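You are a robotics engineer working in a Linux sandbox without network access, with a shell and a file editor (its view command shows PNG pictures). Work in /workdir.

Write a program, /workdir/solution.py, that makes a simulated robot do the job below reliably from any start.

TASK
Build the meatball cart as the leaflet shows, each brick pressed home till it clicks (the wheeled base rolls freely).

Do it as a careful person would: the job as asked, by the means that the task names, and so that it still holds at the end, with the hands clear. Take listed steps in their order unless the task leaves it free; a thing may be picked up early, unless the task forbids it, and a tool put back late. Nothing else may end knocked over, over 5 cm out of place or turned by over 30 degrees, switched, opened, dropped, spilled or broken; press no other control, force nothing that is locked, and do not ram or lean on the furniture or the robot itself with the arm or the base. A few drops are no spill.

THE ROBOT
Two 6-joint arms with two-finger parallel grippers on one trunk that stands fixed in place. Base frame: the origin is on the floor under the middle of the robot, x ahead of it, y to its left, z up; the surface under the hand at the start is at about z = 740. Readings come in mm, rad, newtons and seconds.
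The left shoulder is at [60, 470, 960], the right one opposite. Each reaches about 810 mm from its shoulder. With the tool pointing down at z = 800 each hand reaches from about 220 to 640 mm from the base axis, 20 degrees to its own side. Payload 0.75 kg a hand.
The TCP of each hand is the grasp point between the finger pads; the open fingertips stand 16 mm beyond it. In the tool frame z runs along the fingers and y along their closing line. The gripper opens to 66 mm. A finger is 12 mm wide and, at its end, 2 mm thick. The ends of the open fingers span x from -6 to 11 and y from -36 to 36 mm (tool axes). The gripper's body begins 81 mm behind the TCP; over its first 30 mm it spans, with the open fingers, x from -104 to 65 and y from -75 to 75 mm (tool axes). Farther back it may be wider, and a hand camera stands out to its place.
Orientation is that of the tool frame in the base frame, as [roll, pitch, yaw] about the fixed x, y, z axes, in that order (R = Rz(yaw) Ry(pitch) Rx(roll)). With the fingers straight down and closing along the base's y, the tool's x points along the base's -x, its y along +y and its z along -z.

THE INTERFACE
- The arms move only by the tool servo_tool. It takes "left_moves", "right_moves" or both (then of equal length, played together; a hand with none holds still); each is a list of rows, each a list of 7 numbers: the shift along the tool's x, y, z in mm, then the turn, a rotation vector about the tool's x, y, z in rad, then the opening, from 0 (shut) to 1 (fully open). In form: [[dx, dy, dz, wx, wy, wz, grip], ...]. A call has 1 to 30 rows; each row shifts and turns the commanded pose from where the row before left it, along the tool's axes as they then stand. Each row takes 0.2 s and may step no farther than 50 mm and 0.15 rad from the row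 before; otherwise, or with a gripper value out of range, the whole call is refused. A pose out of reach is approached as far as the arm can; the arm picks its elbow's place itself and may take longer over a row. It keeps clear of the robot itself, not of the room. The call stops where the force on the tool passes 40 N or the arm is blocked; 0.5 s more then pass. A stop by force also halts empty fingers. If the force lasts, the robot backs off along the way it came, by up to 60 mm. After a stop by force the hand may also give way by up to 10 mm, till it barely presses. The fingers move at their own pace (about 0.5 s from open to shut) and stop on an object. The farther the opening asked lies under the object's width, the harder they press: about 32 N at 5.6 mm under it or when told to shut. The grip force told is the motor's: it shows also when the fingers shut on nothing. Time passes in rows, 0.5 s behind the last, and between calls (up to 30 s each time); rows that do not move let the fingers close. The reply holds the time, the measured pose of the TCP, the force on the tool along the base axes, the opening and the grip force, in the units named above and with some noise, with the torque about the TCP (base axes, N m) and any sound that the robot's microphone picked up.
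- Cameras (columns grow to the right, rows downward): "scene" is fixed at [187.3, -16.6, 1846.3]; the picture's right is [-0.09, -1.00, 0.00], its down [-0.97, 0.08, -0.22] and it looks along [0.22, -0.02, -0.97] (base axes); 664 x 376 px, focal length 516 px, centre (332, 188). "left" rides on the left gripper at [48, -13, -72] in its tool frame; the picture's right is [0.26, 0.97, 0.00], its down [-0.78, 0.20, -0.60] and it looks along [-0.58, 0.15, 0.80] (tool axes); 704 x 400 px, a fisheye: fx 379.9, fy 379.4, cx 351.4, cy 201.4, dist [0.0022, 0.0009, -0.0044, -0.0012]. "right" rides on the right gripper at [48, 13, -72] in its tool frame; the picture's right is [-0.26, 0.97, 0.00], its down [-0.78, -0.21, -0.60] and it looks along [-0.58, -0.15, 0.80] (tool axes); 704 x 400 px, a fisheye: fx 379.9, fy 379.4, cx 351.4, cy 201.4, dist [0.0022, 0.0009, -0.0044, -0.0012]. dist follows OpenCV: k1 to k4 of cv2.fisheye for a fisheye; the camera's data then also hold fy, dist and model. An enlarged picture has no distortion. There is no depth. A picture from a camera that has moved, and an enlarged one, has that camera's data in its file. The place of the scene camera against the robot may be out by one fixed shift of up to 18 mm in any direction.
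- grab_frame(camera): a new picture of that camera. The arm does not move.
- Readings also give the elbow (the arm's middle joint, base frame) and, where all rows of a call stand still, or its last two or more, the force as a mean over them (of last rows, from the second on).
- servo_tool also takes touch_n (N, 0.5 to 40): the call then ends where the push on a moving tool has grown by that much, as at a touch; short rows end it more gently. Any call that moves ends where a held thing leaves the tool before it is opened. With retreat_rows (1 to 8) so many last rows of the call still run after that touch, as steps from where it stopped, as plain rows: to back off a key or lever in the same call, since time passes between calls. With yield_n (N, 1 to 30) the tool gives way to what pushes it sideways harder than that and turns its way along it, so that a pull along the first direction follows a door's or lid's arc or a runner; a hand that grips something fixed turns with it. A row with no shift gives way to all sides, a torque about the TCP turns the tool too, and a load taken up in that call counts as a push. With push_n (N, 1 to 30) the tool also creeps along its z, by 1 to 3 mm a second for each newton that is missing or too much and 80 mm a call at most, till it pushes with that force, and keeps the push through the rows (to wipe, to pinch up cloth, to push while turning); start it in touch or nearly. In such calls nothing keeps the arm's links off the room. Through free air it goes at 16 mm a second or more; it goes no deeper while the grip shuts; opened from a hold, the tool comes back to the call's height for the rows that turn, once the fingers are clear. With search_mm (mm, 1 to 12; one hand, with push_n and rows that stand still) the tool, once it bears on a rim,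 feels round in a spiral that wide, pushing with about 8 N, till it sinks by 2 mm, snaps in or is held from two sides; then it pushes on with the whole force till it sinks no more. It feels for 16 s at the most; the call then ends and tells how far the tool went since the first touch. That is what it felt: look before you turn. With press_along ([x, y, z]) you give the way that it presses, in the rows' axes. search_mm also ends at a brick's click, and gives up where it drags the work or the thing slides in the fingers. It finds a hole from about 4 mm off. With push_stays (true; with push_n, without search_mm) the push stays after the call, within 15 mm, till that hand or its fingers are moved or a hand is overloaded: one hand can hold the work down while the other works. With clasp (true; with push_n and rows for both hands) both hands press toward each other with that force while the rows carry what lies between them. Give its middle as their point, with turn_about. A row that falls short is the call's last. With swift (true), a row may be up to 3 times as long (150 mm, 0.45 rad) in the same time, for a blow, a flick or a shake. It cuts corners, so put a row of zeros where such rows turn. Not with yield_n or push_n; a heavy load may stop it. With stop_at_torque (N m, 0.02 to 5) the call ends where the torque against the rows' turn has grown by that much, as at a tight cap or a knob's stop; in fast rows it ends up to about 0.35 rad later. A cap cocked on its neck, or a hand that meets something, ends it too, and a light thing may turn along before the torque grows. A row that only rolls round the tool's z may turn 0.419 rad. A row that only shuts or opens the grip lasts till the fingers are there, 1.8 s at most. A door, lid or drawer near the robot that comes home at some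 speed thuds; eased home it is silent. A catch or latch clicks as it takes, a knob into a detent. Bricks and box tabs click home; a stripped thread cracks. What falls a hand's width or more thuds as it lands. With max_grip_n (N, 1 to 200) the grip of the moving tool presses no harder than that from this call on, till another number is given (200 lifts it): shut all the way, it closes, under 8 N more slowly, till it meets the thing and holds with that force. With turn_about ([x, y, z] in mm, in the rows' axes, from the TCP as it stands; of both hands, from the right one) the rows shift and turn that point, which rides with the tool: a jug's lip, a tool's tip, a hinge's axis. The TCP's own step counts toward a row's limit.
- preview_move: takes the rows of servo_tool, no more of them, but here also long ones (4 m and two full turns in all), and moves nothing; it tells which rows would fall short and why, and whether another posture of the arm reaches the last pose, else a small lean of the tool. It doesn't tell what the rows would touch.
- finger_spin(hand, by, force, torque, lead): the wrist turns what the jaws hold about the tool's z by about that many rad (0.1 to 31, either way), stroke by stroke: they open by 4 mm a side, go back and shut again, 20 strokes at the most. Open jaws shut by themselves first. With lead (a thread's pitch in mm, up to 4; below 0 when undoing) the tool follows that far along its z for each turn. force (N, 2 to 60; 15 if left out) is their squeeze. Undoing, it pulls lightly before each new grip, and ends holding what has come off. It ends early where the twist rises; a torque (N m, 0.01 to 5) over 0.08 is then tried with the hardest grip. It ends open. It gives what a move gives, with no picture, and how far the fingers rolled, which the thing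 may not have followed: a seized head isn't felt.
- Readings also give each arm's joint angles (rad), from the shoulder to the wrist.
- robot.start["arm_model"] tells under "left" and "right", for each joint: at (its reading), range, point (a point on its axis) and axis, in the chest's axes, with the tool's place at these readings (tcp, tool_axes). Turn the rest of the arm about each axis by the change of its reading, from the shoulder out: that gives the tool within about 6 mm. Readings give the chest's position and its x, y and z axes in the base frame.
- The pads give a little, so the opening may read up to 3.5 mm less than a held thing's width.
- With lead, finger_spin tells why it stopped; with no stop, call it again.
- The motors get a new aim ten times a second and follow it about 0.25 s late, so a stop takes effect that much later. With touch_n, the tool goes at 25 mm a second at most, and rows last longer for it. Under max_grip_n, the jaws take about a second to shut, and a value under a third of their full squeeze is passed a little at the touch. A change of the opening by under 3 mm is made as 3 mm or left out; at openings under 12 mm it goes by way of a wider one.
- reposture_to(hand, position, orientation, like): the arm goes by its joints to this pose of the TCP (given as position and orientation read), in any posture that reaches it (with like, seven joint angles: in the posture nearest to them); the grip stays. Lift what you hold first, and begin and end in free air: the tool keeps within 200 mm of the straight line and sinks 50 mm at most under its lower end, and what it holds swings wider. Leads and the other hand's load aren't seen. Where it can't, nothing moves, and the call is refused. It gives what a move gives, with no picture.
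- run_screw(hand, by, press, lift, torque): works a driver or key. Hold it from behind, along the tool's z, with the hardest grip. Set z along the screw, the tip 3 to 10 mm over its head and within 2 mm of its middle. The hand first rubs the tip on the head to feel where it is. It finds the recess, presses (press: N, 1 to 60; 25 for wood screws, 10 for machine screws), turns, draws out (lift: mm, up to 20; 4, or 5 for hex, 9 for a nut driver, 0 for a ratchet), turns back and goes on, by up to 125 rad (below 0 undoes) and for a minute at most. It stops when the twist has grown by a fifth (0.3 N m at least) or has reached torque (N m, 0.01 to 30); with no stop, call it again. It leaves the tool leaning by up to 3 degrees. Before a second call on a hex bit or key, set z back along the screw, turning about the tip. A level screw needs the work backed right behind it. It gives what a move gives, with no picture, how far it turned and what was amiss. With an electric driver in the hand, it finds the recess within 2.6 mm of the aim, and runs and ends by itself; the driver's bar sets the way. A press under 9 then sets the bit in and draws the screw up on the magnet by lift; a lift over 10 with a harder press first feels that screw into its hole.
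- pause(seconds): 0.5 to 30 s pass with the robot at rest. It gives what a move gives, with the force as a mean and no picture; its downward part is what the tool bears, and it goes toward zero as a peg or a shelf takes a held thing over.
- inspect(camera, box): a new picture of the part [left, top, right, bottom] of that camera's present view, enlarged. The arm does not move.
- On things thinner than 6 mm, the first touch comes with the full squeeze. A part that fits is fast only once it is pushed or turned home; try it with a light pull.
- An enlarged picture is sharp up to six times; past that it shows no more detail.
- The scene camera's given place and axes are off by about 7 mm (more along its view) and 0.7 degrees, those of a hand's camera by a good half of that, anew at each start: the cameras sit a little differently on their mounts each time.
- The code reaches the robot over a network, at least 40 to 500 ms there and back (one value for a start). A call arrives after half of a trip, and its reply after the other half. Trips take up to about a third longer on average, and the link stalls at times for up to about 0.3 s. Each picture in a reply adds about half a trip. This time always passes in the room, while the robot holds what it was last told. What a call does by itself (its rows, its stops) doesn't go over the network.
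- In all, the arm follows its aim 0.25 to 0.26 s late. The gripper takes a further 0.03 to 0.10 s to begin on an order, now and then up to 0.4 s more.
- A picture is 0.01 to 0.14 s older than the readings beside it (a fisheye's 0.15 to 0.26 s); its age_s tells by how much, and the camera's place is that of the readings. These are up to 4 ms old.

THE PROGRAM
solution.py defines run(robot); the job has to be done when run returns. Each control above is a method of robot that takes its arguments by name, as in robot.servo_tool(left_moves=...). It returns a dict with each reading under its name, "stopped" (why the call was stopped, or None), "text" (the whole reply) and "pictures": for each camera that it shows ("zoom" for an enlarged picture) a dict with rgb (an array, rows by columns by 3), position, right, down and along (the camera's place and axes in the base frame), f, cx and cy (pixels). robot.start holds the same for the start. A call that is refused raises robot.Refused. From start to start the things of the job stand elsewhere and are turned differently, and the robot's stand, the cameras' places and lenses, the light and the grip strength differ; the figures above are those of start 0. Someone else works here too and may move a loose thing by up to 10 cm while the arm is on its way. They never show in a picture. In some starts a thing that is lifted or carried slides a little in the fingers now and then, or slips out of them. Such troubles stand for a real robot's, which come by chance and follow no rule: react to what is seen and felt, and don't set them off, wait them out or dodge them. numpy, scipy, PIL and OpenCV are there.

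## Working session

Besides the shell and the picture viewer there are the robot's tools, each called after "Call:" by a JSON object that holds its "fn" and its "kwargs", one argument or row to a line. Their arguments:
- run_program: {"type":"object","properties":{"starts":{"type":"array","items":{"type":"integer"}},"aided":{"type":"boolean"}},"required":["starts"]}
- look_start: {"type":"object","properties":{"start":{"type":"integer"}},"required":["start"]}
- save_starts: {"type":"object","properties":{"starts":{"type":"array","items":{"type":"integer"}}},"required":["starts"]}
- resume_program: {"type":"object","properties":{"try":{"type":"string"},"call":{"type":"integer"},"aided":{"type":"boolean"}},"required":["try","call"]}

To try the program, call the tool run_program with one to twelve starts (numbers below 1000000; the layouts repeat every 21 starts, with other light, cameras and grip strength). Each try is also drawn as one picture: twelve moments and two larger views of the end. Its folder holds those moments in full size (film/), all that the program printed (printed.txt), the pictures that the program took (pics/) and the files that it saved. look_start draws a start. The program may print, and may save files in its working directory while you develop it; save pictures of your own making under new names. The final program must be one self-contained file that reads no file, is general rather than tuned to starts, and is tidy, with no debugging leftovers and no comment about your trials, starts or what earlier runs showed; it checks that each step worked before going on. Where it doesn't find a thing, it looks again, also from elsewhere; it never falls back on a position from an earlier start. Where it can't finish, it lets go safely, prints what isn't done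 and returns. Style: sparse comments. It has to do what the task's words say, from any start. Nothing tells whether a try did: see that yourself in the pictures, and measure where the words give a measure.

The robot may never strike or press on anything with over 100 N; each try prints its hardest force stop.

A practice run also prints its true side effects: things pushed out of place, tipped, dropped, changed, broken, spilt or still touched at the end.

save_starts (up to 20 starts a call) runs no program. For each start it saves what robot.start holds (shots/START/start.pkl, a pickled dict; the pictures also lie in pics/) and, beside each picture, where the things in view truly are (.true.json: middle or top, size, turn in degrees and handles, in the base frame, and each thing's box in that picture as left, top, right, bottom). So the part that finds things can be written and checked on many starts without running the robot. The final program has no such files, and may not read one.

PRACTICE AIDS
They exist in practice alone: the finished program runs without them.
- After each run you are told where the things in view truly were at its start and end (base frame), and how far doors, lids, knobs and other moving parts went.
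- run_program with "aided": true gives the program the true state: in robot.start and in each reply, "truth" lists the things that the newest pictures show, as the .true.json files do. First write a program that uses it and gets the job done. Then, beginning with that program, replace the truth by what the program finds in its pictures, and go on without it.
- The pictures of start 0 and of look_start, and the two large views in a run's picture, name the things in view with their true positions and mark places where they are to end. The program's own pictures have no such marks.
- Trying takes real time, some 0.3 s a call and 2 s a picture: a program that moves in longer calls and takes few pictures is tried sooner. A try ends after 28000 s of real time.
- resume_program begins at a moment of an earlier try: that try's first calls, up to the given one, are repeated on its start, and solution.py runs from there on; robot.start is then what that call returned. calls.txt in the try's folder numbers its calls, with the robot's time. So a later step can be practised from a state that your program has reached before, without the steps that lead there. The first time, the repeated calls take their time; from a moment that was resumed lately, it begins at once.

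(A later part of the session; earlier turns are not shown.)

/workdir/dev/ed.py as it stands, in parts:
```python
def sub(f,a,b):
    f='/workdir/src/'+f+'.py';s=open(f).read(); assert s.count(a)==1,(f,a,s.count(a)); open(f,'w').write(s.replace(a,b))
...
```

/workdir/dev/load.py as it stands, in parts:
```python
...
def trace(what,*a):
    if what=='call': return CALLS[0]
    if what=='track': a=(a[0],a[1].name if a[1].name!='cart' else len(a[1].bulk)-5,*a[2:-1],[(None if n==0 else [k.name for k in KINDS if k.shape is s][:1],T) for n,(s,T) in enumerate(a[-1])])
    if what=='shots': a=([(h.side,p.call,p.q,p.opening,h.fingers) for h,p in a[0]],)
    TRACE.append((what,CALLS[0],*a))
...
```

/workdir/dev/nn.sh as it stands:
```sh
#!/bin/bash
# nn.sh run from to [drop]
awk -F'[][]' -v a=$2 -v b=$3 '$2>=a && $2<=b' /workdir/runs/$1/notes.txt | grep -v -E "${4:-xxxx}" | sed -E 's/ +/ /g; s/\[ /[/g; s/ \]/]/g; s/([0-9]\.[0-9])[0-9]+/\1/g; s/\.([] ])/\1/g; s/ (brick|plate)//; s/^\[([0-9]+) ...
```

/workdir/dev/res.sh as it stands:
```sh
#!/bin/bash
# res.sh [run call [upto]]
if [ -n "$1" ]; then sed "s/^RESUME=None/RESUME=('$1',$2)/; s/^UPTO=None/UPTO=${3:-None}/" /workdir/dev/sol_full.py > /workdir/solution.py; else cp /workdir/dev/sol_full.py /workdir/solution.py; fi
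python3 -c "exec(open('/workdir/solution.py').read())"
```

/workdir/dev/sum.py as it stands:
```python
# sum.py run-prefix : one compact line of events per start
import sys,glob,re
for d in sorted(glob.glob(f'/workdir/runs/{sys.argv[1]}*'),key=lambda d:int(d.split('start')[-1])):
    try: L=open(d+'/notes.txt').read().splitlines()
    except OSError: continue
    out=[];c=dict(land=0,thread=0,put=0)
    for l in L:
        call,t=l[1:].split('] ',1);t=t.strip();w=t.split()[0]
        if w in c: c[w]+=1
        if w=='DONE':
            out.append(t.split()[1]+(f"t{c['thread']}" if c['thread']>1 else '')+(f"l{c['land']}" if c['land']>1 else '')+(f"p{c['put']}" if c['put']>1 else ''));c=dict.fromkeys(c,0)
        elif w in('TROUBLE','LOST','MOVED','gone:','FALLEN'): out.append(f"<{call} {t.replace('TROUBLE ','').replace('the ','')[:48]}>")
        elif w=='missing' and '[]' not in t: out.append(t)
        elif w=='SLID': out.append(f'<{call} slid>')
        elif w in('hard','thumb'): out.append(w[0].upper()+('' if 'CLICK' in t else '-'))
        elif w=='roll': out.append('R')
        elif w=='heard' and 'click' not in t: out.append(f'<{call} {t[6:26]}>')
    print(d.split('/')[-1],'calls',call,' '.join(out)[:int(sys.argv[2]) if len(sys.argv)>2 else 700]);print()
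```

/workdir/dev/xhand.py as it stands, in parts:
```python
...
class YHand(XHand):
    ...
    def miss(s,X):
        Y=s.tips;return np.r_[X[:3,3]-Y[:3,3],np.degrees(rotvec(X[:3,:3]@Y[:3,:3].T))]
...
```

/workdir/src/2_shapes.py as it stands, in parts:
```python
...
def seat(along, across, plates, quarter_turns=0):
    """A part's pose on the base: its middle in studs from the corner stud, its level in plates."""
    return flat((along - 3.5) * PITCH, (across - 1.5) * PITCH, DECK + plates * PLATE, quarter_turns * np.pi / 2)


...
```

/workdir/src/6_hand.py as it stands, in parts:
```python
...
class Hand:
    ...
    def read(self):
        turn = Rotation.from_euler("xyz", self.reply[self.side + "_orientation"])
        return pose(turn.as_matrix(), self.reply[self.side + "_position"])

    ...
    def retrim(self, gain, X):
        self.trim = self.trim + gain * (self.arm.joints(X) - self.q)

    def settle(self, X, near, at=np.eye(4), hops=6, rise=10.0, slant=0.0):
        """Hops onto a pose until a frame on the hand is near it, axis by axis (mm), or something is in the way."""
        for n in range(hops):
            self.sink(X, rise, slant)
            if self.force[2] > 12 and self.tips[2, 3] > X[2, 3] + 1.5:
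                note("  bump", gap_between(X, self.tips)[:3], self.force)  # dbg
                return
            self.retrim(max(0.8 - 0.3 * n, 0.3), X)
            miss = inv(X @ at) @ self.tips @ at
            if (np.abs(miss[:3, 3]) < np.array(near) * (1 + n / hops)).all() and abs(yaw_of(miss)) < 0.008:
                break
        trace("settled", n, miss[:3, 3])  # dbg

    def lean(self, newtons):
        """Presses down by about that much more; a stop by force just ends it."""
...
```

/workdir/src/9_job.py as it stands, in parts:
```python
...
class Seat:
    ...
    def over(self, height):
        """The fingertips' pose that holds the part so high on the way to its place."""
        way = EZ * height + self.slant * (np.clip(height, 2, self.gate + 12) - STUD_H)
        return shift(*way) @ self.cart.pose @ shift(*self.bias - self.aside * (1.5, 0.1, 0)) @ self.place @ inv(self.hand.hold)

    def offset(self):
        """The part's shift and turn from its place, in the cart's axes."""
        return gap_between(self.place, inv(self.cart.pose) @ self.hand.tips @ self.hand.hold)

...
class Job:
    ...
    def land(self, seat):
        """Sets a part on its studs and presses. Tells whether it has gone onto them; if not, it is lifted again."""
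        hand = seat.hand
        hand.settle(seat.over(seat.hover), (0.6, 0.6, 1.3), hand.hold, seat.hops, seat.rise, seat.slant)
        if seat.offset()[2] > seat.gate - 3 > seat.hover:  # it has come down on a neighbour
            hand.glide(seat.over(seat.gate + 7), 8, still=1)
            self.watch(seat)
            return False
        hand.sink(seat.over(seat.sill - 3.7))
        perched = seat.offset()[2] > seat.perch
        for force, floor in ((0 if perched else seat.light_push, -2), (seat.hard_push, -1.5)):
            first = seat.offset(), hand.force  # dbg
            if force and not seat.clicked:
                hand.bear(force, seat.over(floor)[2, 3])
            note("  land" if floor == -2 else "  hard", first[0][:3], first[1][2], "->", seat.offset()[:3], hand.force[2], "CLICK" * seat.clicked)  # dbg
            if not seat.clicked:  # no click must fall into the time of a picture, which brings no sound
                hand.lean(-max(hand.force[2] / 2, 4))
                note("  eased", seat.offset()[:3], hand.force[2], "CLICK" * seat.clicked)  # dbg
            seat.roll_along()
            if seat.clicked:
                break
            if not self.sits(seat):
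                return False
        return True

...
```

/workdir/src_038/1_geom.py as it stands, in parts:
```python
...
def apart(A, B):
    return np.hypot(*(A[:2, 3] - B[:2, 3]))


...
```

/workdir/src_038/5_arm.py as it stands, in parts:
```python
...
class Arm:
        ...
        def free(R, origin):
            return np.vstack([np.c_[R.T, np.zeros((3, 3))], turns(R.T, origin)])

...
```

```bash
cd /workdir && grep -c bump runs/03[78]*/notes.txt runs/041*/notes.txt | awk -F: '{s+=$2} END {print s}'; grep -h -A2 bump runs/03[78]*/notes.txt runs/041*/notes.txt runs/044*/notes.txt | grep -v '^--' | sed -E 's/ +/ /g; s/\[ /[/g; s/ \]/]/g; s/([0-9]\.[0-9])[0-9]+/\1/g' | cut -c1-110 | head -90
```

```text
4
[186] bump [3.5 0.7 7.0] [3.8 0.3 16.]
[189] thumb [0. -24. 50.8] [10.5 2.2 17.0] [-5.7 3.3 36.1] 
[192] weak 0.4 1.0 186
[260] bump [1.0 -1.1 4.7] [-2.2 1.2 15.9]
[261] land [3.7 -1.0 11.3] 23.0 -> [3.7 -1.0 11.3] 23.0 
[262] eased [5.5 -1.0 11.5] 8.2 
[483] bump [5.9 -4.2 6.8] [-6. -2.4 13.2]
[486] land [7.6 -5.9 7.] 12.4 -> [6.2 -4.7 1.5] 16.8 
[487] eased [6.2 -4.8 1.7] 7.0 
[145] bump [6.2 -4.9 8.5] [1.8 -2.4 12.9]
[146] land [8.0 4.0 12.5] 18.5 -> [8.0 4.0 12.5] 18.5 
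[147] eased [8.3 3.9 12.5] 6.4 
[591] bump [3.9 1.0 4.7] [6.4 -3.3 12.9]
[593] land [1.2 -5.2 7.4] 12.0 -> [-4.0 3.2 -5.4] 3.6 
[594] eased [-4.8 5.8 -6.9] 0.5 
```

```bash
cd /workdir && bash dev/nn.sh 044_start33 560 612 'look|settled'
```

```text
562 at [0.1 1.3 1.1] [-6 -5 5]
563 shut 14.4 32.8
565 held 0.6 25 [0.1 -0 0.0 -0 -0.0 0.0] | slid 0.7 [-0.1 -0.1 0.7 -0.0 2.2 0.7]
565 put red 1x1 round [390 70] 0.0
568 held 0.7 27 [-0.0 0.1 0.1 0.0 0.0 -0.7] | slid 0.8 [-0.6 -0.2 1.4 -0.0 0.8 0.2]
569 down [-0.6 -1.7 0.4 -0.0 0.3 -0.1] [-6.6 -10.3 4.8]
573 pick red 1x1 round left [390 72] cost 3 tilt -0.0 off 2 z 9.7 open 29.6 
577 at [-3.4 -0.3 -2.6] [-5 6 4]
578 at [-0.3 -0.3 -0.7] [-2 3 4]
579 shut 14.2 33.5
581 held 0.8 32 [-0.2 -0 0.0 0.2 -0.0 -0.0] | slid 0.8 
581 mount red 1x1 round gate 19.2 [0 -1 0] roll 1.2
583 held 0.4 18 [0.3 -0.3 0.1 -0.2 -0.0 0.0] | slid 0.7 [-1.3 0.2 4.3 -0.0 -0.9 0]
583 SLID [-1.3 0.2 4.3 -0.0 -0.9 0]
585 held 0.5 21 [0 -0.0 -0.0 -0.1 -0.0 -0.0] | slid 0.7 [-1.5 0.3 2.0 0.4 0.4 0.0]
585 SLID [-1.5 0.3 2.0 0.4 0.4 0.0]
589 held 0.7 26 [-0.0 0.0 0.0 0.2 0.0 0.0] | slid 0.7 
589 thread [4.3 -1.3 15.4 -0.1 -0.0 0.1] [6 -3 8]
591 bump [3.9 1.0 4.7] [6.4 -3.3 12.9]
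593 land [1.2 -5.2 7.4] 12.0 -> [-4.0 3.2 -5.4] 3.6 
594 eased [-4.8 5.8 -6.9] 0.5 
595 held 0.1 6 [-0.9 -0.0 -0.1 -0.0 0.1 0.0] | slid 0.3 [1.7 -0.0 -6.1 -0.0 0.1 0.0]
600 along 0.0 40861
600 held 0.1 6 [-0.8 0.0 -0.1 0.0 0.2 0.0] | slid 0.3 [1.8 0.0 -5.8 0.0 -1.2 0]
600 TROUBLE the red 1x1 round is not seen in the fingers
600 put red 1x1 round [370 230] 0.0
602 held 0.2 7 [-0.9 -0.0 -0.1 -0.0 0.2 0.0] | slid 0.2 [-8.8 0.1 4.9 0.0 22.3 -0.0]
603 down [-0.1 0.4 1.9 0.0 -0.2 0.1] [0.4 -1.7 4.2]
607 weak 0.2 1.0 16
609 weak 0.3 1.0 21
611 weak 0.2 0.9 15
```

```bash
cd /workdir && rm -rf src_044 && cp -r src src_044 && cat > /tmp/e.py <<'EOF'
exec(open('/workdir/dev/ed.py').read())
sub('6_hand','''        """Hops onto a pose until a frame on the hand is near it, axis by axis (mm), or something is in the way."""
''','''        """Hops onto a pose until a frame on the hand is near it, axis by axis (mm). Tells if the way was free."""
''')
sub('6_hand','''self.force)  # dbg
                return
            self.retrim(max(0.8''','''self.force)  # dbg
                return False
            self.retrim(max(0.8''')
sub('6_hand','''        trace("settled", n, miss[:3, 3])  # dbg
''','''        trace("settled", n, miss[:3, 3])  # dbg
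        return True
''')
sub('9_job','''        hand.settle(seat.over(seat.hover), (0.6, 0.6, 1.3), hand.hold, seat.hops, seat.rise, seat.slant)
        if seat.offset()[2] > seat.gate - 3 > seat.hover:  # it has come down on a neighbour
''','''        free = hand.settle(seat.over(seat.hover), (0.6, 0.6, 1.3), hand.hold, seat.hops, seat.rise, seat.slant)
        height = seat.offset()[2]
        if height > seat.gate - 3 > seat.hover or not free and apart(seat.over(height), hand.tips) > 2:  # it is on a neighbour
''')
EOF
python3 /tmp/e.py && grep -n "def apart" -A3 src/1_geom.py && bash dev/res.sh && python3 -c "
import subprocess"
```

```text
92:def apart(A, B):
93-    return np.hypot(*(A[:2, 3] - B[:2, 3]))
94-
95-
```

Call:
{"fn": "run_program", "kwargs": {
  "starts": [44,45,46,47,49,50,51,52,53,54]
}}

```text
start 44: the program ran to its end; ended at 1477 s after 822 calls; force stops 0; side effects: none; picture: runs/045_start44/film.png
truly, at the start (base frame, mm): dark grey wheeled base middle [443.0, -74.0, 758.0], turned -68.0 degrees; blue two-by-four brick middle [296.0, -195.0, 752.0], turned -151.0 degrees; blue two-by-four brick middle [547.0, 230.0, 752.0], turned 74.0 degrees; white one-by-four brick middle [443.0, 196.0, 752.0], turned 169.0 degrees; light green round brick middle [394.0, -291.0, 752.0], turned 14.0 degrees; yellow three-by-four building plate middle [411.0, -640.0, 745.0], turned -149.0 degrees; yellow three-by-four building plate middle [395.0, 127.0, 745.0], turned 72.0 degrees; grey round brick middle [473.0, -390.0, 752.0], turned -104.0 degrees; black two-by-two building plate middle [576.0, -210.0, 745.0], turned 111.0 degrees; orange two-by-two brick middle [565.0, 4.0, 752.0], turned 146.0 degrees; white round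 brick middle [326.0, -319.0, 752.0], turned 134.0 degrees; red round brick middle [555.0, 148.0, 752.0], turned 0.0 degrees; brown round brick middle [230.0, 12.0, 752.0], turned -25.0 degrees; white one-by-four window frame middle [292.0, 2.0, 761.0], turned 26.0 degrees; white one-by-four window frame middle [451.0, -200.0, 761.0], turned 120.0 degrees; red two-by-eight building plate middle [579.0, -352.0, 745.0], turned 23.0 degrees
truly, at the end (base frame, mm): dark grey wheeled base middle [515.0, -559.0, 758.0], turned -168.0 degrees; blue two-by-four brick middle [562.0, -550.0, 784.0], turned -78.0 degrees; blue two-by-four brick middle [468.0, -569.0, 784.0], turned -78.0 degrees; white one-by-four brick middle [510.0, -536.0, 784.0], turned 11.0 degrees; light green round brick middle [518.0, -575.0, 784.0], turned 12.0 degrees; yellow three-by-four building plate middle [554.0, -551.0, 797.0], turned -78.0 degrees; yellow three-by-four building plate middle [476.0, -567.0, 797.0], turned 102.0 degrees; grey round brick middle [518.0, -575.0, 803.0], turned -79.0 degrees; black two-by-two building plate middle [518.0, -575.0, 816.0], turned 102.0 degrees; orange two-by-two brick middle [546.0, -553.0, 809.0], turned 102.0 degrees; white round brick middle [480.0, -550.0, 809.0], turned 102.0 degrees; red round brick middle [533.0, -531.0, 810.0], turned 1.0 degrees; brown round brick middle [496.0, -588.0, 809.0], turned 156.0 degrees; white one-by-four window frame middle [570.0, -548.0, 819.0], turned -78.0 degrees; white one-by-four window frame middle [460.0, -571.0, 819.0], turned -78.0 degrees; red two-by-eight building plate middle [515.0, -559.0, 841.0], turned 12.0 degrees
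The cart is built, and every part has clicked.

start 45: the program ran to its end; ended at 1622 s after 887 calls; force stops 0; side effects: none; picture: runs/045_start45/film.png
truly, at the start (base frame, mm): dark grey wheeled base middle [510.0, 141.0, 758.0], turned 10.0 degrees; blue two-by-four brick middle [404.0, 14.0, 752.0], turned 165.0 degrees; blue two-by-four brick middle [422.0, 281.0, 752.0], turned -35.0 degrees; white one-by-four brick middle [404.0, 195.0, 752.0], turned 73.0 degrees; light green round brick middle [459.0, -413.0, 752.0], turned -5.0 degrees; yellow three-by-four building plate middle [434.0, -196.0, 745.0], turned 80.0 degrees; yellow three-by-four building plate middle [544.0, 469.0, 745.0], turned -2.0 degrees; grey round brick middle [530.0, -382.0, 752.0], turned 175.0 degrees; black two-by-two building plate middle [458.0, -350.0, 745.0], turned -146.0 degrees; orange two-by-two brick middle [302.0, 169.0, 752.0], turned -84.0 degrees; white round brick middle [271.0, -32.0, 752.0], turned -87.0 degrees; red round brick middle [314.0, 110.0, 752.0], turned 168.0 degrees; brown round brick middle [409.0, -77.0, 752.0], turned 25.0 degrees; white one-by-four window frame middle [305.0, 442.0, 761.0], turned -53.0 degrees; white one-by-four window frame middle [298.0, -197.0, 761.0], turned 163.0 degrees; red two-by-eight building plate middle [542.0, -80.0, 745.0], turned 67.0 degrees
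truly, at the end (base frame, mm): dark grey wheeled base middle [480.0, 399.0, 758.0], turned 15.0 degrees; blue two-by-four brick middle [526.0, 411.0, 784.0], turned 105.0 degrees; blue two-by-four brick middle [434.0, 387.0, 784.0], turned -75.0 degrees; white one-by-four brick middle [486.0, 376.0, 784.0], turned -165.0 degrees; light green round brick middle [476.0, 415.0, 784.0], turned 105.0 degrees; yellow three-by-four building plate middle [519.0, 409.0, 796.0], turned 105.0 degrees; yellow three-by-four building plate middle [441.0, 389.0, 796.0], turned 105.0 degrees; grey round brick middle [476.0, 415.0, 803.0], turned -76.0 degrees; black two-by-two building plate middle [476.0, 415.0, 816.0], turned -166.0 degrees; orange two-by-two brick middle [449.0, 391.0, 809.0], turned 15.0 degrees; white round brick middle [515.0, 392.0, 809.0], turned -75.0 degrees; red round brick middle [463.0, 370.0, 809.0], turned 140.0 degrees; brown round brick middle [497.0, 429.0, 809.0], turned 110.0 degrees; white one-by-four window frame middle [426.0, 385.0, 819.0], turned -75.0 degrees; white one-by-four window frame middle [534.0, 413.0, 819.0], turned -75.0 degrees; red two-by-eight building plate middle [480.0, 399.0, 841.0], turned -165.0 degrees
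The cart is built, and every part has clicked.

start 46: the program ran to its end; ended at 1704 s after 927 calls; force stops 0; side effects: none; picture: runs/045_start46/film.png
truly, at the start (base frame, mm): dark grey wheeled base middle [555.0, 194.0, 758.0], turned 115.0 degrees; blue two-by-four brick middle [551.0, -44.0, 752.0], turned 158.0 degrees; blue two-by-four brick middle [351.0, 202.0, 752.0], turned 86.0 degrees; white one-by-four brick middle [258.0, 15.0, 752.0], turned -99.0 degrees; light green round brick middle [498.0, -353.0, 752.0], turned -29.0 degrees; yellow three-by-four building plate middle [377.0, -270.0, 745.0], turned 58.0 degrees; yellow three-by-four building plate middle [449.0, 418.0, 745.0], turned 75.0 degrees; grey round brick middle [512.0, -170.0, 752.0], turned 15.0 degrees; black two-by-two building plate middle [400.0, -32.0, 745.0], turned -165.0 degrees; orange two-by-two brick middle [580.0, -170.0, 752.0], turned -174.0 degrees; white round brick middle [340.0, -38.0, 752.0], turned -151.0 degrees; red round brick middle [331.0, -85.0, 752.0], turned 126.0 degrees; brown round brick middle [443.0, 85.0, 752.0], turned 7.0 degrees; white one-by-four window frame middle [461.0, -63.0, 761.0], turned 76.0 degrees; white one-by-four window frame middle [553.0, -440.0, 761.0], turned -14.0 degrees; red two-by-eight building plate middle [399.0, -402.0, 745.0], turned 145.0 degrees
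truly, at the end (base frame, mm): dark grey wheeled base middle [394.0, 222.0, 758.0], turned 172.0 degrees; blue two-by-four brick middle [347.0, 229.0, 784.0], turned 82.0 degrees; white one-by-four brick middle [391.0, 198.0, 784.0], turned -8.0 degrees; light green round brick middle [396.0, 237.0, 784.0], turned 82.0 degrees; yellow three-by-four building plate middle [434.0, 216.0, 797.0], turned -98.0 degrees; yellow three-by-four building plate middle [354.0, 227.0, 797.0], turned -98.0 degrees; grey round brick middle [396.0, 237.0, 803.0], turned 82.0 degrees; black two-by-two building plate middle [396.0, 237.0, 816.0], turned -8.0 degrees; orange two-by-two brick middle [362.0, 226.0, 809.0], turned -98.0 degrees; white round brick middle [423.0, 201.0, 809.0], turned -98.0 degrees; red round brick middle [367.0, 201.0, 809.0], turned 106.0 degrees; brown round brick middle [421.0, 242.0, 809.0], turned -173.0 degrees; white one-by-four window frame middle [339.0, 230.0, 819.0], turned 82.0 degrees; white one-by-four window frame middle [449.0, 214.0, 819.0], turned 82.0 degrees; red two-by-eight building plate middle [394.0, 222.0, 841.0], turned -8.0 degrees; red two-by-three sloped brick middle [434.0, 216.0, 854.0], turned -8.0 degrees
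The cart is built, and every part has clicked.

start 47: the program ran to its end; ended at 1513 s after 840 calls; force stops 0; side effects: none; picture: runs/045_start47/film.png
truly, at the start (base frame, mm): dark grey wheeled base middle [665.0, 373.0, 758.0], turned -33.0 degrees; blue two-by-four brick middle [498.0, 268.0, 752.0], turned -42.0 degrees; blue two-by-four brick middle [392.0, 462.0, 752.0], turned -87.0 degrees; white one-by-four brick middle [483.0, 4.0, 752.0], turned 85.0 degrees; light green round brick middle [632.0, -326.0, 752.0], turned -159.0 degrees; yellow three-by-four building plate middle [365.0, -371.0, 745.0], turned -81.0 degrees; yellow three-by-four building plate middle [497.0, 479.0, 745.0], turned -131.0 degrees; grey round brick middle [434.0, -27.0, 752.0], turned -111.0 degrees; black two-by-two building plate middle [603.0, 139.0, 745.0], turned -121.0 degrees; orange two-by-two brick middle [587.0, 59.0, 752.0], turned -5.0 degrees; white round brick middle [622.0, -56.0, 752.0], turned 79.0 degrees; red round brick middle [309.0, 470.0, 752.0], turned 132.0 degrees; brown round brick middle [551.0, 133.0, 752.0], turned -42.0 degrees; white one-by-four window frame middle [373.0, 323.0, 761.0], turned 5.0 degrees; white one-by-four window frame middle [405.0, -87.0, 761.0], turned 20.0 degrees; red two-by-eight building plate middle [569.0, -153.0, 745.0], turned 30.0 degrees
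truly, at the end (base frame, mm): dark grey wheeled base middle [437.0, 167.0, 758.0], turned -13.0 degrees; blue two-by-four brick middle [391.0, 177.0, 784.0], turned -103.0 degrees; blue two-by-four brick middle [484.0, 156.0, 784.0], turned -103.0 degrees; white one-by-four brick middle [432.0, 143.0, 784.0], turned -13.0 degrees; yellow three-by-four building plate middle [476.0, 158.0, 797.0], turned -103.0 degrees; yellow three-by-four building plate middle [398.0, 175.0, 797.0], turned 77.0 degrees; grey round brick middle [441.0, 182.0, 803.0], turned -13.0 degrees; black two-by-two building plate middle [441.0, 182.0, 816.0], turned -103.0 degrees; orange two-by-two brick middle [406.0, 174.0, 809.0], turned -103.0 degrees; white round brick middle [465.0, 144.0, 809.0], turned 167.0 degrees; red round brick middle [409.0, 148.0, 809.0], turned 27.0 degrees; brown round brick middle [466.0, 185.0, 809.0], turned 125.0 degrees; white one-by-four window frame middle [383.0, 179.0, 819.0], turned -103.0 degrees; white one-by-four window frame middle [492.0, 154.0, 819.0], turned 77.0 degrees; red two-by-eight building plate middle [438.0, 167.0, 841.0], turned -13.0 degrees; red two-by-three sloped brick middle [399.0, 175.0, 854.0], turned 167.0 degrees
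The cart is built, and every part has clicked.

start 49: the program ran to its end; ended at 1781 s after 988 calls; force stops 3, the hardest at 45 N; side effects: none; picture: runs/045_start49/film.png
truly, at the start (base frame, mm): dark grey wheeled base middle [581.0, 93.0, 758.0], turned -95.0 degrees; blue two-by-four brick middle [527.0, -166.0, 752.0], turned -105.0 degrees; blue two-by-four brick middle [527.0, 482.0, 752.0], turned -161.0 degrees; white one-by-four brick middle [425.0, 249.0, 752.0], turned -37.0 degrees; light green round brick middle [479.0, 23.0, 752.0], turned -139.0 degrees; yellow three-by-four building plate middle [428.0, -423.0, 745.0], turned 169.0 degrees; yellow three-by-four building plate middle [305.0, 176.0, 745.0], turned -33.0 degrees; grey round brick middle [425.0, -111.0, 752.0], turned 26.0 degrees; black two-by-two building plate middle [378.0, -243.0, 745.0], turned 141.0 degrees; orange two-by-two brick middle [285.0, -62.0, 752.0], turned 126.0 degrees; white round brick middle [405.0, 109.0, 752.0], turned 63.0 degrees; red round brick middle [366.0, 7.0, 752.0], turned -80.0 degrees; brown round brick middle [432.0, -30.0, 752.0], turned 73.0 degrees; white one-by-four window frame middle [315.0, 441.0, 761.0], turned 112.0 degrees; white one-by-four window frame middle [338.0, -52.0, 761.0], turned -78.0 degrees; red two-by-eight building plate middle [573.0, -477.0, 745.0], turned 82.0 degrees
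truly, at the end (base frame, mm): dark grey wheeled base middle [441.0, 234.0, 758.0], turned -111.0 degrees; blue two-by-four brick middle [458.0, 279.0, 784.0], turned -21.0 degrees; blue two-by-four brick middle [423.0, 190.0, 784.0], turned -21.0 degrees; white one-by-four brick middle [463.0, 226.0, 784.0], turned 69.0 degrees; light green round brick middle [426.0, 240.0, 784.0], turned 159.0 degrees; yellow three-by-four building plate middle [455.0, 272.0, 796.0], turned 159.0 degrees; yellow three-by-four building plate middle [426.0, 197.0, 797.0], turned -21.0 degrees; grey round brick middle [426.0, 240.0, 803.0], turned 159.0 degrees; black two-by-two building plate middle [426.0, 240.0, 816.0], turned -111.0 degrees; orange two-by-two brick middle [429.0, 204.0, 809.0], turned -111.0 degrees; white round brick middle [467.0, 258.0, 809.0], turned 159.0 degrees; red round brick middle [454.0, 203.0, 809.0], turned -174.0 degrees; brown round brick middle [427.0, 265.0, 809.0], turned -155.0 degrees; white one-by-four window frame middle [421.0, 182.0, 819.0], turned 159.0 degrees; white one-by-four window frame middle [461.0, 287.0, 819.0], turned -21.0 degrees; red two-by-eight building plate middle [441.0, 234.0, 841.0], turned -111.0 degrees
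The cart is built, and every part has clicked.

start 50: the program ran to its end; ended at 1226 s after 717 calls; force stops 0; side effects: none; picture: runs/045_start50/film.png
truly, at the start (base frame, mm): dark grey wheeled base middle [626.0, 296.0, 758.0], turned 78.0 degrees; blue two-by-four brick middle [298.0, -9.0, 752.0], turned 27.0 degrees; blue two-by-four brick middle [462.0, 371.0, 752.0], turned -13.0 degrees; white one-by-four brick middle [394.0, 139.0, 752.0], turned -145.0 degrees; light green round brick middle [421.0, -251.0, 752.0], turned -50.0 degrees; yellow three-by-four building plate middle [290.0, -94.0, 745.0], turned -47.0 degrees; yellow three-by-four building plate middle [505.0, 104.0, 745.0], turned 37.0 degrees; grey round brick middle [369.0, -348.0, 752.0], turned -105.0 degrees; black two-by-two building plate middle [409.0, 64.0, 745.0], turned -45.0 degrees; orange two-by-two brick middle [492.0, 33.0, 752.0], turned -176.0 degrees; white round brick middle [606.0, -41.0, 752.0], turned 0.0 degrees; red round brick middle [531.0, 325.0, 752.0], turned 76.0 degrees; brown round brick middle [339.0, 415.0, 752.0], turned -44.0 degrees; white one-by-four window frame middle [474.0, 178.0, 761.0], turned -169.0 degrees; white one-by-four window frame middle [392.0, -23.0, 761.0], turned -54.0 degrees; red two-by-eight building plate middle [487.0, -108.0, 745.0], turned 121.0 degrees
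truly, at the end (base frame, mm): dark grey wheeled base middle [435.0, 331.0, 758.0], turned 2.0 degrees; blue two-by-four brick middle [483.0, 333.0, 784.0], turned -88.0 degrees; blue two-by-four brick middle [387.0, 330.0, 784.0], turned -88.0 degrees; white one-by-four brick middle [436.0, 307.0, 784.0], turned -178.0 degrees; yellow three-by-four building plate middle [475.0, 333.0, 797.0], turned 92.0 degrees; yellow three-by-four building plate middle [395.0, 330.0, 797.0], turned 92.0 degrees; black two-by-two building plate middle [435.0, 347.0, 816.0], turned 2.0 degrees; orange two-by-two brick middle [403.0, 330.0, 809.0], turned -88.0 degrees; white round brick middle [468.0, 317.0, 809.0], turned 2.0 degrees; red round brick middle [412.0, 307.0, 809.0], turned 10.0 degrees; brown round brick middle [458.0, 356.0, 809.0], turned -39.0 degrees; white one-by-four window frame middle [379.0, 329.0, 819.0], turned 92.0 degrees; white one-by-four window frame middle [491.0, 333.0, 819.0], turned -88.0 degrees; red two-by-eight building plate middle [435.0, 332.0, 841.0], turned -178.0 degrees; red two-by-three sloped brick middle [395.0, 330.0, 854.0], turned -178.0 degrees; red two-by-three sloped brick middle [475.0, 333.0, 854.0], turned 2.0 degrees
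The cart is built, and every part has clicked.

start 51: the program ran to its end; ended at 1641 s after 867 calls; force stops 0; side effects: none; picture: runs/045_start51/film.png
truly, at the start (base frame, mm): dark grey wheeled base middle [562.0, 401.0, 758.0], turned -78.0 degrees; blue two-by-four brick middle [409.0, -99.0, 752.0], turned -7.0 degrees; blue two-by-four brick middle [285.0, 200.0, 752.0], turned -165.0 degrees; white one-by-four brick middle [437.0, 564.0, 752.0], turned 148.0 degrees; light green round brick middle [429.0, -377.0, 752.0], turned 68.0 degrees; yellow three-by-four building plate middle [285.0, -22.0, 745.0], turned 91.0 degrees; yellow three-by-four building plate middle [341.0, 396.0, 745.0], turned -48.0 degrees; grey round brick middle [304.0, -279.0, 752.0], turned 131.0 degrees; black two-by-two building plate middle [350.0, 48.0, 745.0], turned 85.0 degrees; orange two-by-two brick middle [507.0, -15.0, 752.0], turned 158.0 degrees; white round brick middle [297.0, -379.0, 752.0], turned 27.0 degrees; red round brick middle [321.0, 261.0, 752.0], turned 48.0 degrees; brown round brick middle [224.0, -75.0, 752.0], turned -160.0 degrees; white one-by-four window frame middle [330.0, 128.0, 761.0], turned -143.0 degrees; white one-by-four window frame middle [458.0, 102.0, 761.0], turned -46.0 degrees; red two-by-eight building plate middle [462.0, -214.0, 745.0], turned -35.0 degrees
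truly, at the end (base frame, mm): dark grey wheeled base middle [491.0, 407.0, 758.0], turned -35.0 degrees; blue two-by-four brick middle [531.0, 380.0, 784.0], turned -125.0 degrees; blue two-by-four brick middle [451.0, 434.0, 784.0], turned 55.0 degrees; white one-by-four brick middle [477.0, 387.0, 784.0], turned 145.0 degrees; yellow three-by-four building plate middle [524.0, 384.0, 797.0], turned -124.0 degrees; yellow three-by-four building plate middle [458.0, 430.0, 796.0], turned -125.0 degrees; black two-by-two building plate middle [500.0, 420.0, 816.0], turned -125.0 degrees; orange two-by-two brick middle [465.0, 425.0, 809.0], turned 145.0 degrees; white round brick middle [508.0, 376.0, 809.0], turned 56.0 degrees; red round brick middle [458.0, 401.0, 809.0], turned -34.0 degrees; brown round brick middle [524.0, 413.0, 809.0], turned -16.0 degrees; white one-by-four window frame middle [445.0, 439.0, 819.0], turned -125.0 degrees; white one-by-four window frame middle [537.0, 375.0, 819.0], turned 56.0 degrees; red two-by-eight building plate middle [491.0, 407.0, 841.0], turned 145.0 degrees; red two-by-three sloped brick middle [524.0, 384.0, 854.0], turned -35.0 degrees; red two-by-three sloped brick middle [458.0, 430.0, 854.0], turned 145.0 degrees
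The cart is built, and every part has clicked.

start 52: the program ran to its end; ended at 1322 s after 811 calls; force stops 0; side effects: none; picture: runs/045_start52/film.png
truly, at the start (base frame, mm): dark grey wheeled base middle [547.0, 187.0, 758.0], turned 141.0 degrees; blue two-by-four brick middle [586.0, 2.0, 752.0], turned 134.0 degrees; blue two-by-four brick middle [368.0, -14.0, 752.0], turned -164.0 degrees; white one-by-four brick middle [323.0, 67.0, 752.0], turned 70.0 degrees; light green round brick middle [545.0, -198.0, 752.0], turned -42.0 degrees; yellow three-by-four building plate middle [652.0, -310.0, 745.0], turned 150.0 degrees; yellow three-by-four building plate middle [546.0, 317.0, 745.0], turned -157.0 degrees; grey round brick middle [482.0, -369.0, 752.0], turned -78.0 degrees; black two-by-two building plate middle [388.0, -296.0, 745.0], turned 107.0 degrees; orange two-by-two brick middle [412.0, 340.0, 752.0], turned -74.0 degrees; white round brick middle [385.0, -446.0, 752.0], turned 118.0 degrees; red round brick middle [325.0, 307.0, 752.0], turned -88.0 degrees; brown round brick middle [556.0, 390.0, 752.0], turned -146.0 degrees; white one-by-four window frame middle [349.0, 177.0, 761.0], turned -82.0 degrees; white one-by-four window frame middle [544.0, -110.0, 761.0], turned 48.0 degrees; red two-by-eight building plate middle [436.0, -579.0, 745.0], turned 112.0 degrees
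truly, at the end (base frame, mm): dark grey wheeled base middle [468.0, 325.0, 758.0], turned 136.0 degrees; blue two-by-four brick middle [503.0, 292.0, 784.0], turned -134.0 degrees; blue two-by-four brick middle [433.0, 359.0, 784.0], turned 46.0 degrees; white one-by-four brick middle [451.0, 308.0, 784.0], turned 136.0 degrees; yellow three-by-four building plate middle [497.0, 298.0, 796.0], turned 46.0 degrees; yellow three-by-four building plate middle [439.0, 353.0, 797.0], turned 46.0 degrees; black two-by-two building plate middle [479.0, 337.0, 816.0], turned -44.0 degrees; orange two-by-two brick middle [445.0, 348.0, 809.0], turned -134.0 degrees; white round brick middle [480.0, 292.0, 809.0], turned -43.0 degrees; red round brick middle [434.0, 325.0, 809.0], turned 166.0 degrees; white one-by-four window frame middle [428.0, 364.0, 819.0], turned 46.0 degrees; white one-by-four window frame middle [509.0, 287.0, 819.0], turned -134.0 degrees; red two-by-eight building plate middle [468.0, 326.0, 841.0], turned -44.0 degrees; red two-by-three sloped brick middle [497.0, 298.0, 854.0], turned -44.0 degrees; red two-by-three sloped brick middle [439.0, 353.0, 854.0], turned 136.0 degrees; white two-by-two brick middle [468.0, 326.0, 854.0], turned -44.0 degrees
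The cart is built, and every part has clicked.

start 53: the program ran to its end; ended at 1616 s after 857 calls; force stops 1, the hardest at 48 N; side effects: none; picture: runs/045_start53/film.png
truly, at the start (base frame, mm): dark grey wheeled base middle [674.0, 346.0, 758.0], turned -120.0 degrees; blue two-by-four brick middle [544.0, -243.0, 752.0], turned -4.0 degrees; blue two-by-four brick middle [448.0, -5.0, 752.0], turned -23.0 degrees; white one-by-four brick middle [325.0, 124.0, 752.0], turned -104.0 degrees; light green round brick middle [498.0, -167.0, 752.0], turned -111.0 degrees; yellow three-by-four building plate middle [400.0, -294.0, 745.0], turned 13.0 degrees; yellow three-by-four building plate middle [377.0, 309.0, 745.0], turned 100.0 degrees; grey round brick middle [406.0, -178.0, 752.0], turned 39.0 degrees; black two-by-two building plate middle [529.0, -353.0, 745.0], turned 14.0 degrees; orange two-by-two brick middle [551.0, 454.0, 752.0], turned 122.0 degrees; white round brick middle [344.0, 41.0, 752.0], turned -110.0 degrees; red round brick middle [643.0, 141.0, 752.0], turned -22.0 degrees; brown round brick middle [444.0, 59.0, 752.0], turned -178.0 degrees; white one-by-four window frame middle [408.0, 513.0, 761.0], turned 61.0 degrees; white one-by-four window frame middle [446.0, -66.0, 761.0], turned 176.0 degrees; red two-by-eight building plate middle [626.0, -64.0, 745.0], turned -138.0 degrees
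truly, at the end (base frame, mm): dark grey wheeled base middle [450.0, 507.0, 758.0], turned -16.0 degrees; blue two-by-four brick middle [404.0, 520.0, 784.0], turned 74.0 degrees; blue two-by-four brick middle [496.0, 494.0, 784.0], turned -106.0 degrees; white one-by-four brick middle [457.0, 530.0, 784.0], turned -16.0 degrees; light green round brick middle [446.0, 492.0, 784.0], turned -16.0 degrees; yellow three-by-four building plate middle [412.0, 518.0, 796.0], turned 74.0 degrees; yellow three-by-four building plate middle [489.0, 496.0, 796.0], turned -106.0 degrees; grey round brick middle [446.0, 492.0, 803.0], turned -16.0 degrees; black two-by-two building plate middle [446.0, 492.0, 816.0], turned -16.0 degrees; orange two-by-two brick middle [481.0, 499.0, 809.0], turned 74.0 degrees; white round brick middle [424.0, 531.0, 809.0], turned -106.0 degrees; red round brick middle [480.0, 524.0, 809.0], turned 92.0 degrees; brown round brick middle [420.0, 491.0, 809.0], turned -153.0 degrees; white one-by-four window frame middle [504.0, 492.0, 819.0], turned 74.0 degrees; white one-by-four window frame middle [396.0, 523.0, 819.0], turned 74.0 degrees; red two-by-eight building plate middle [450.0, 507.0, 841.0], turned -16.0 degrees
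The cart is built, and every part has clicked.

start 54: the program ran to its end; ended at 1555 s after 827 calls; force stops 0; side effects: none; picture: runs/045_start54/film.png
truly, at the start (base frame, mm): dark grey wheeled base middle [636.0, 183.0, 758.0], turned 14.0 degrees; blue two-by-four brick middle [376.0, -328.0, 752.0], turned -41.0 degrees; blue two-by-four brick middle [398.0, -25.0, 752.0], turned -168.0 degrees; white one-by-four brick middle [457.0, 101.0, 752.0], turned 144.0 degrees; light green round brick middle [569.0, -290.0, 752.0], turned -165.0 degrees; yellow three-by-four building plate middle [505.0, -510.0, 745.0], turned 3.0 degrees; yellow three-by-four building plate middle [376.0, 249.0, 745.0], turned 176.0 degrees; grey round brick middle [357.0, -108.0, 752.0], turned 85.0 degrees; black two-by-two building plate middle [468.0, -47.0, 745.0], turned 6.0 degrees; orange two-by-two brick middle [567.0, -123.0, 752.0], turned 147.0 degrees; white round brick middle [446.0, -372.0, 752.0], turned 177.0 degrees; red round brick middle [587.0, -48.0, 752.0], turned 9.0 degrees; brown round brick middle [313.0, 45.0, 752.0], turned -152.0 degrees; white one-by-four window frame middle [544.0, -42.0, 761.0], turned -78.0 degrees; white one-by-four window frame middle [456.0, -174.0, 761.0], turned -31.0 degrees; red two-by-eight building plate middle [569.0, -409.0, 745.0], turned 177.0 degrees
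truly, at the end (base frame, mm): dark grey wheeled base middle [498.0, 300.0, 758.0], turned 2.0 degrees; blue two-by-four brick middle [546.0, 302.0, 784.0], turned 92.0 degrees; blue two-by-four brick middle [450.0, 298.0, 784.0], turned -88.0 degrees; white one-by-four brick middle [499.0, 276.0, 784.0], turned -178.0 degrees; light green round brick middle [498.0, 316.0, 784.0], turned -88.0 degrees; yellow three-by-four building plate middle [538.0, 301.0, 797.0], turned -88.0 degrees; yellow three-by-four building plate middle [458.0, 298.0, 797.0], turned 92.0 degrees; grey round brick middle [498.0, 316.0, 803.0], turned 92.0 degrees; black two-by-two building plate middle [498.0, 316.0, 816.0], turned 2.0 degrees; orange two-by-two brick middle [466.0, 299.0, 809.0], turned -178.0 degrees; white round brick middle [531.0, 285.0, 809.0], turned 2.0 degrees; red round brick middle [475.0, 275.0, 809.0], turned -11.0 degrees; brown round brick middle [521.0, 325.0, 809.0], turned -88.0 degrees; white one-by-four window frame middle [442.0, 298.0, 819.0], turned -88.0 degrees; white one-by-four window frame middle [554.0, 302.0, 819.0], turned 92.0 degrees; red two-by-eight building plate middle [498.0, 300.0, 841.0], turned -178.0 degrees
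The cart is built, and every part has clicked.
```

```bash
cd /workdir && python3 dev/sum.py 045 600
```

```text
045_start44 calls 820 <46 slid> 0 1 <145 slid> <147 white 1x4 brick has turned in fingers> 2t2p2 3 H- T 4 H T- 5 6 <378 pop> <380 pop> T 7l4 8 9t2 <478 slid> <519 slid> 10l3 <535 slid> <545 brown 1x1 round brick cannot be pressed on as it> 11l2 12 13 14 15l2 16 17 18

045_start45 calls 885 <45 slid> 0p3 1 2 <154 gone: green round brick [ 460. -413.] 154> <154 green round brick was not where it had been> 3 H- T 4l4 H T- 5l3 H 6 7 8 9t2l2 10 11 12 <613 slid> <628 slid> 13 14l6 15 H R 16 R 17l2 18

045_start46 calls 925 <74 slid> 0l2p3 H- 1l2 2 3 H T- 4l2 H T- 5l2 6 7l2 <448 slid> H 8 9 10l4 <573 slid> <583 brown 1x1 round brick cannot be pressed on as it> <598 slid> <600 slid> <600 brown 1x1 round brick cannot be pressed on as it> 11p2 12t3l3 13 14 15 <814 slid> <833 slid> H R 16t2l2 H 17 18

045_start47 calls 838 0 1 2 3l2 H- T 4l2 H T- 5 6l2 <376 slid> 7l3 8 <438 gone: orange 2x2 brick [586.  67.] 438> <438 orange 2x2 brick was not where it had been> 9 10 <528 slid> <537 slid> 11t2 <566 slid> 12 H 13l3 <674 stopped in row 29 (left hand): held thing left t> <674 LOST red 2x8 plate 0.0 [449.   507.16 886.38]> <678 FALLEN 0.91 198 [459. 486. 748.] 3.08> <699 gone: red 2x8 plate [495. 516.] 699> 14p3 15 16 <780 slid> 17 18

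045_start49 calls 986 <82 slid> 0p3 1l3 2 3 H- T 4l2 H- T 5l3 R 6 7 8 9 10 <522 slid> 11 H- <590 window frame is not seen in fingers> <605 MOVED cart 32> 12t2l3 13 14 15l2 <749 slid> H- R <812 pop, pop, pop> <814 gone: cart [424. 253.] 814> 16t3l3 T- 17 T- 18 T- T- T

045_start50 calls 715 0p2 1 2 3 <180 slid> H- T 4 H- <249 slid> T 5l2 6 7 R 8 H 9t2l2 <424 slid> 10l4 <470 slid> <482 slid> 11l2 H 12 13 14 15 <619 slid> 16 <634 red sloped brick needs another grip> <643 slid> 17 18

045_start51 calls 865 <103 MOVED red sloped brick 17> 0l2p3 1l3 2 3 H T- 4l3 <328 yellow 3x4 plate cannot be pressed on as it is h> H T- 5l4 6 7 8 9 10l4 <603 slid> <613 brown 1x1 round brick cannot be pressed on as it> 11 H 12 13 R 14 15 H 16 H 17 18

045_start52 calls 809 0l2p3 1 2 3 H- T 4l2 H- T 5 6 7 8 9 10l2 <500 slid> 11l4 12t2l2 H 13 14l2 15 <703 slid> H 16 <732 slid> <765 slid> H 17 18

045_start53 calls 855 0p2 1l3 <163 gone: white 1x4 brick [322. 122.] 163> <163 white 1x4 brick was not where it had been> 2 3 H T- 4 H- T 5l2 6 <397 slid> H <440 pop> T 7l3 8 9 <518 slid> 10l2 <571 slid> H 11 12 13l2 14 15 <764 slid> H 16l2 17 18

045_start54 calls 825 <45 slid> 0p4 1 2 3 H- T 4 H- <309 slid> T 5l2 6 7 8 <455 slid> 9 10p2 <547 brown 1x1 round brick cannot be pressed on as it> 11 12 13 14p2 15 16 <766 slid> 17 18
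```

View /workdir/runs/045_start49/film.png

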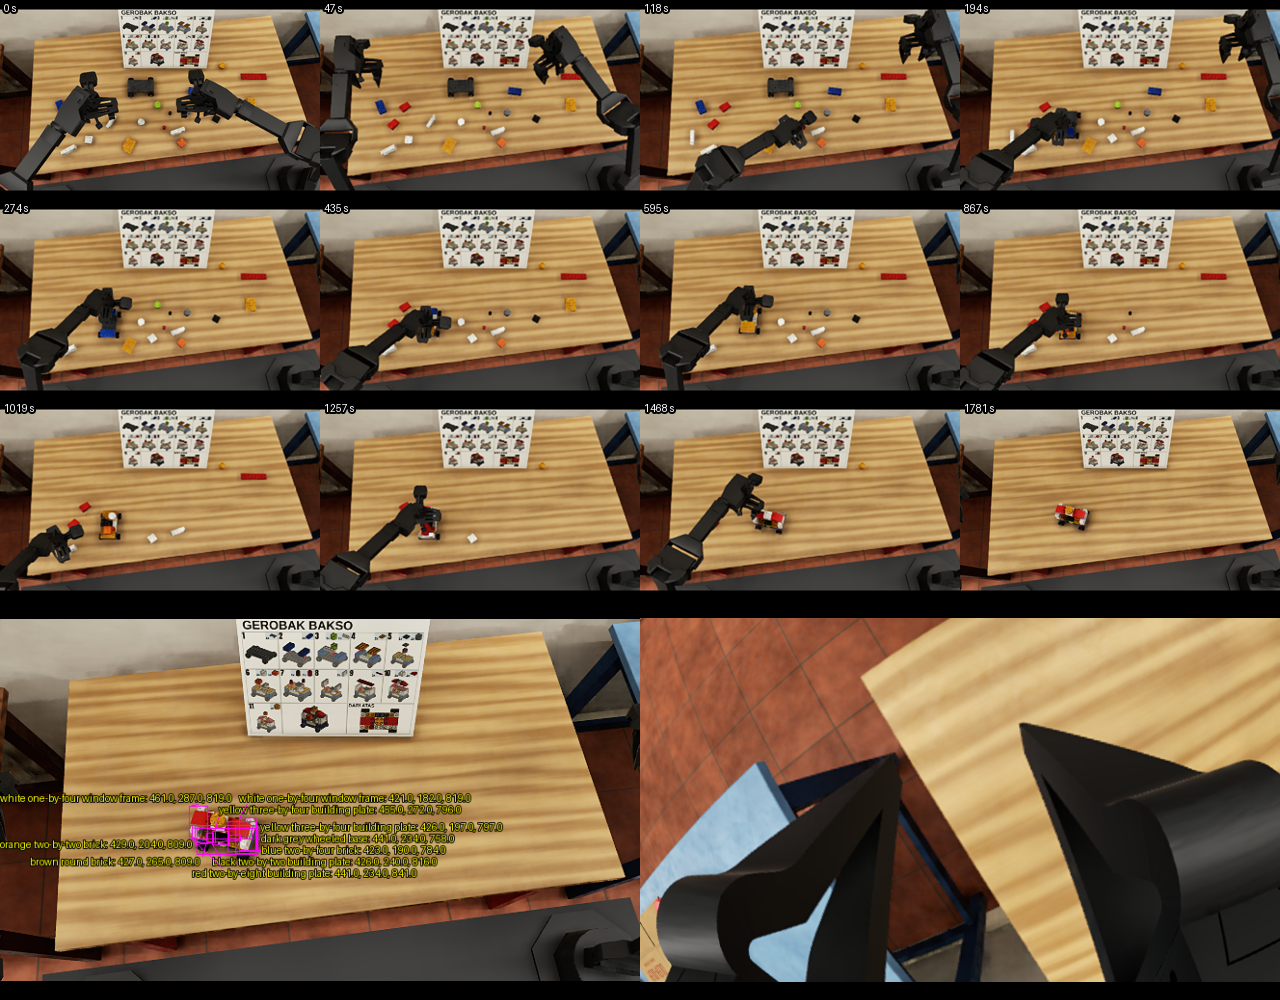

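```bash
cd /workdir && bash dev/nn.sh 045_start49 770 990 'settled|held|look|weak' | head -110
```

```text
772 along 0.1 13902
777 thread [-2.2 1.4 13.5 0.1 0.0 0.0] [-0 0 4]
783 land [3.1 -1.2 5.2] 8.6 -> [5.6 -1.0 3.9] 25.9 
784 eased [5.2 -1.0 4.0] 11.4 
785 seen [-0.4 -1.3 1.2 -0.5 0.6 -0.7] 0.5 297
789 hard [0.1 -1.0 4.1] 11.4 -> [0.1 -1.0 2.9] 39.8 
790 eased [6.4 -4.9 13.4] -5.2 
791 seen [0.7 -5.3 6.6 0.3 0.8 -0.4] 0.2 162
794 along 0.0 13949
801 thread [-0.5 1.4 15.7 -0.2 -0.3 -0.1] [1 -0 6]
807 heard click
807 land [2.2 -0 2.8] 5.3 -> [2.3 -0.0 -0.6] 18.5 CLICK
808 home [-0.0 0.0 -0.8] 30.2
808 roll back -22.9
812 heard pop, pop, pop
814 gone: cart [424 253] 814
818 anchored [-1.4 1.3 -9.9]
823 anchored [-2.1 2.1 -10.2]
832 anchored [-0.3 0.1 -4.5]
843 found: cart [409 160] -> [409 160] 0.7 843
845 there? 314
845 DONE 16 red sloped loose 3 cpu 123
850 tow [0 0 121.2] 90.0 [-0.1 -0.2 0.7] [1.4 -2 7.3]
852 towed [-1.0 -4.9 0.9] [8.1 -6.5 3.3]
855 left 4.6
855 pick red sloped left [433 427] cost 1 tilt -0.0 off 0 z 6.2 open 45.6 
859 at [1.9 1.2 -1.9] [-0 0 4]
860 at [1.5 1.6 -0.8] [-2 1 4]
861 shut 30.5 31.8
863 mount red sloped gate 19.2 [1 0 0] roll 1.4
874 thread [2.3 3.9 14.1 -0.1 0.0 -0.2] [-8 5 1]
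878 heard click, click
878 land [-2.7 -3.0 6.1] 8.5 -> [-3.3 -4.3 5.3] 14.9 CLICK
879 home [-0.0 -4.4 5.2] 22.7
892 thumb [26 0 121.2] [0.0 -0.7 4.1] [2.6 -0.6 37.7] 
895 DONE 17 red sloped loose 2 cpu 126
895 pick yellow round right [645 -324] cost 6 tilt -0.2 off 0 z 6.2 open 45.6 
898 at [-0.7 -1.5 1.0] [-2 -1 3]
899 shut 30.2 31.9
901 put yellow round [350 40] 0.0
905 down [2.0 -3.0 0.7 -0.3 0.1 -0.1] [1.7 2.6 5.8]
909 pick yellow round left [348 43] cost 1 tilt -0.0 off 0 z 6.2 open 45.6 
913 at [-1.5 -0.3 1.1] [-0 -0 4]
914 at [-0.7 0.5 -0.4] [1 -3 4]
915 shut 30.2 31.5
917 mount yellow round gate 4.3 [0 0 0] roll 1.4
926 heard click, click
926 land [-0.1 0.5 2.6] 9.4 -> [0.5 0.7 -0.5] 19.3 CLICK
929 home [0.9 0.5 -0.9] 30.9
942 thumb [0 0 140.4] [0.4 1.1 0.1] [-1.1 1.5 1] 
945 DONE 18 yellow round loose 1 cpu 132
955 thumb [0 0 140.4] [1.3 -0.7 0.0] [-2.6 1.1 1.2] 
970 thumb [-26 -0 121.2] [-0.8 -0.7 -0.1] [-3.3 1.7 0.1] 
983 heard click
983 thumb [26 0 121.2] [0.5 0.4 -0.4] [8.3 -4.8 39.4] CLICK
```

```bash
cd /workdir && sed -n '806,816p;876,882p' runs/045_start49/calls.txt | cut -c1-330; ls runs/045_start49/film; cat dev/raw.py; python3 dev/raw.py 045_start49 783 990 3; bash dev/nn.sh 045_start49 795 815 | head -40
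```

```text
806 1453.2 s servo_tool
807 1454.3 s servo_tool
808 1455.5 s servo_tool
809 1456.8 s servo_tool
810 1459.3 s servo_tool
811 1460.2 s servo_tool
812 1461.4 s servo_tool
813 1463.5 s servo_tool
814 1463.7 s inspect
815 1467.6 s servo_tool
816 1469.3 s servo_tool
876 1582.7 s servo_tool
877 1584.4 s servo_tool
878 1585.5 s servo_tool
879 1586.7 s servo_tool
880 1587.6 s servo_tool
881 1589.1 s servo_tool
882 1591.2 s servo_tool
00_0s.png
01_47s.png
02_118s.png
03_194s.png
04_274s.png
05_435s.png
06_595s.png
07_867s.png
08_1019s.png
09_1257s.png
10_1468s.png
11_1781s.png
# raw.py run from to [every]: hand pictures of a run without a trace
import sys
exec(open('/workdir/dev/load.py').read())
run=sorted(glob.glob(f'/workdir/runs/{sys.argv[1]}*'))[0];a,b=int(sys.argv[2]),int(sys.argv[3]);ev=int(sys.argv[4]) if len(sys.argv)>4 else 1
L=[l.split() for l in open(run+'/calls.txt') if 'inspect' in l];ims=[]
for l in [l for l in L if a<=int(l[0])<=b][::ev]:
    im=cv2.resize(load_pic(run,int(l[0])).rgb,None,fx=.42,fy=.42,interpolation=cv2.INTER_AREA);im=(255*(im/255.)**.7).astype(np.uint8)
    cv2.putText(im,l[0]+' '+l[1],(5,18),0,.6,(0,255,255),2);ims.append(im)
sheet(ims,'/tmp/s.png',5);print(len(ims))
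13
801 held 0.7 81 [0.2 -0.0 -0.3 -0.0 -0.0 -0.1] | slid 0.7 [0.0 -0.0 -1.8 -0.0 6.2 -0.1]
801 look cart (0.8, 476)
801 thread [-0.5 1.4 15.7 -0.2 -0.3 -0.1] [1 -0 6]
807 heard click
807 land [2.2 -0 2.8] 5.3 -> [2.3 -0.0 -0.6] 18.5 CLICK
808 home [-0.0 0.0 -0.8] 30.2
808 roll back -22.9
812 heard pop, pop, pop
814 weak 0.0 0.5 44
814 gone: cart [424 253] 814
814 look cart not seen
```

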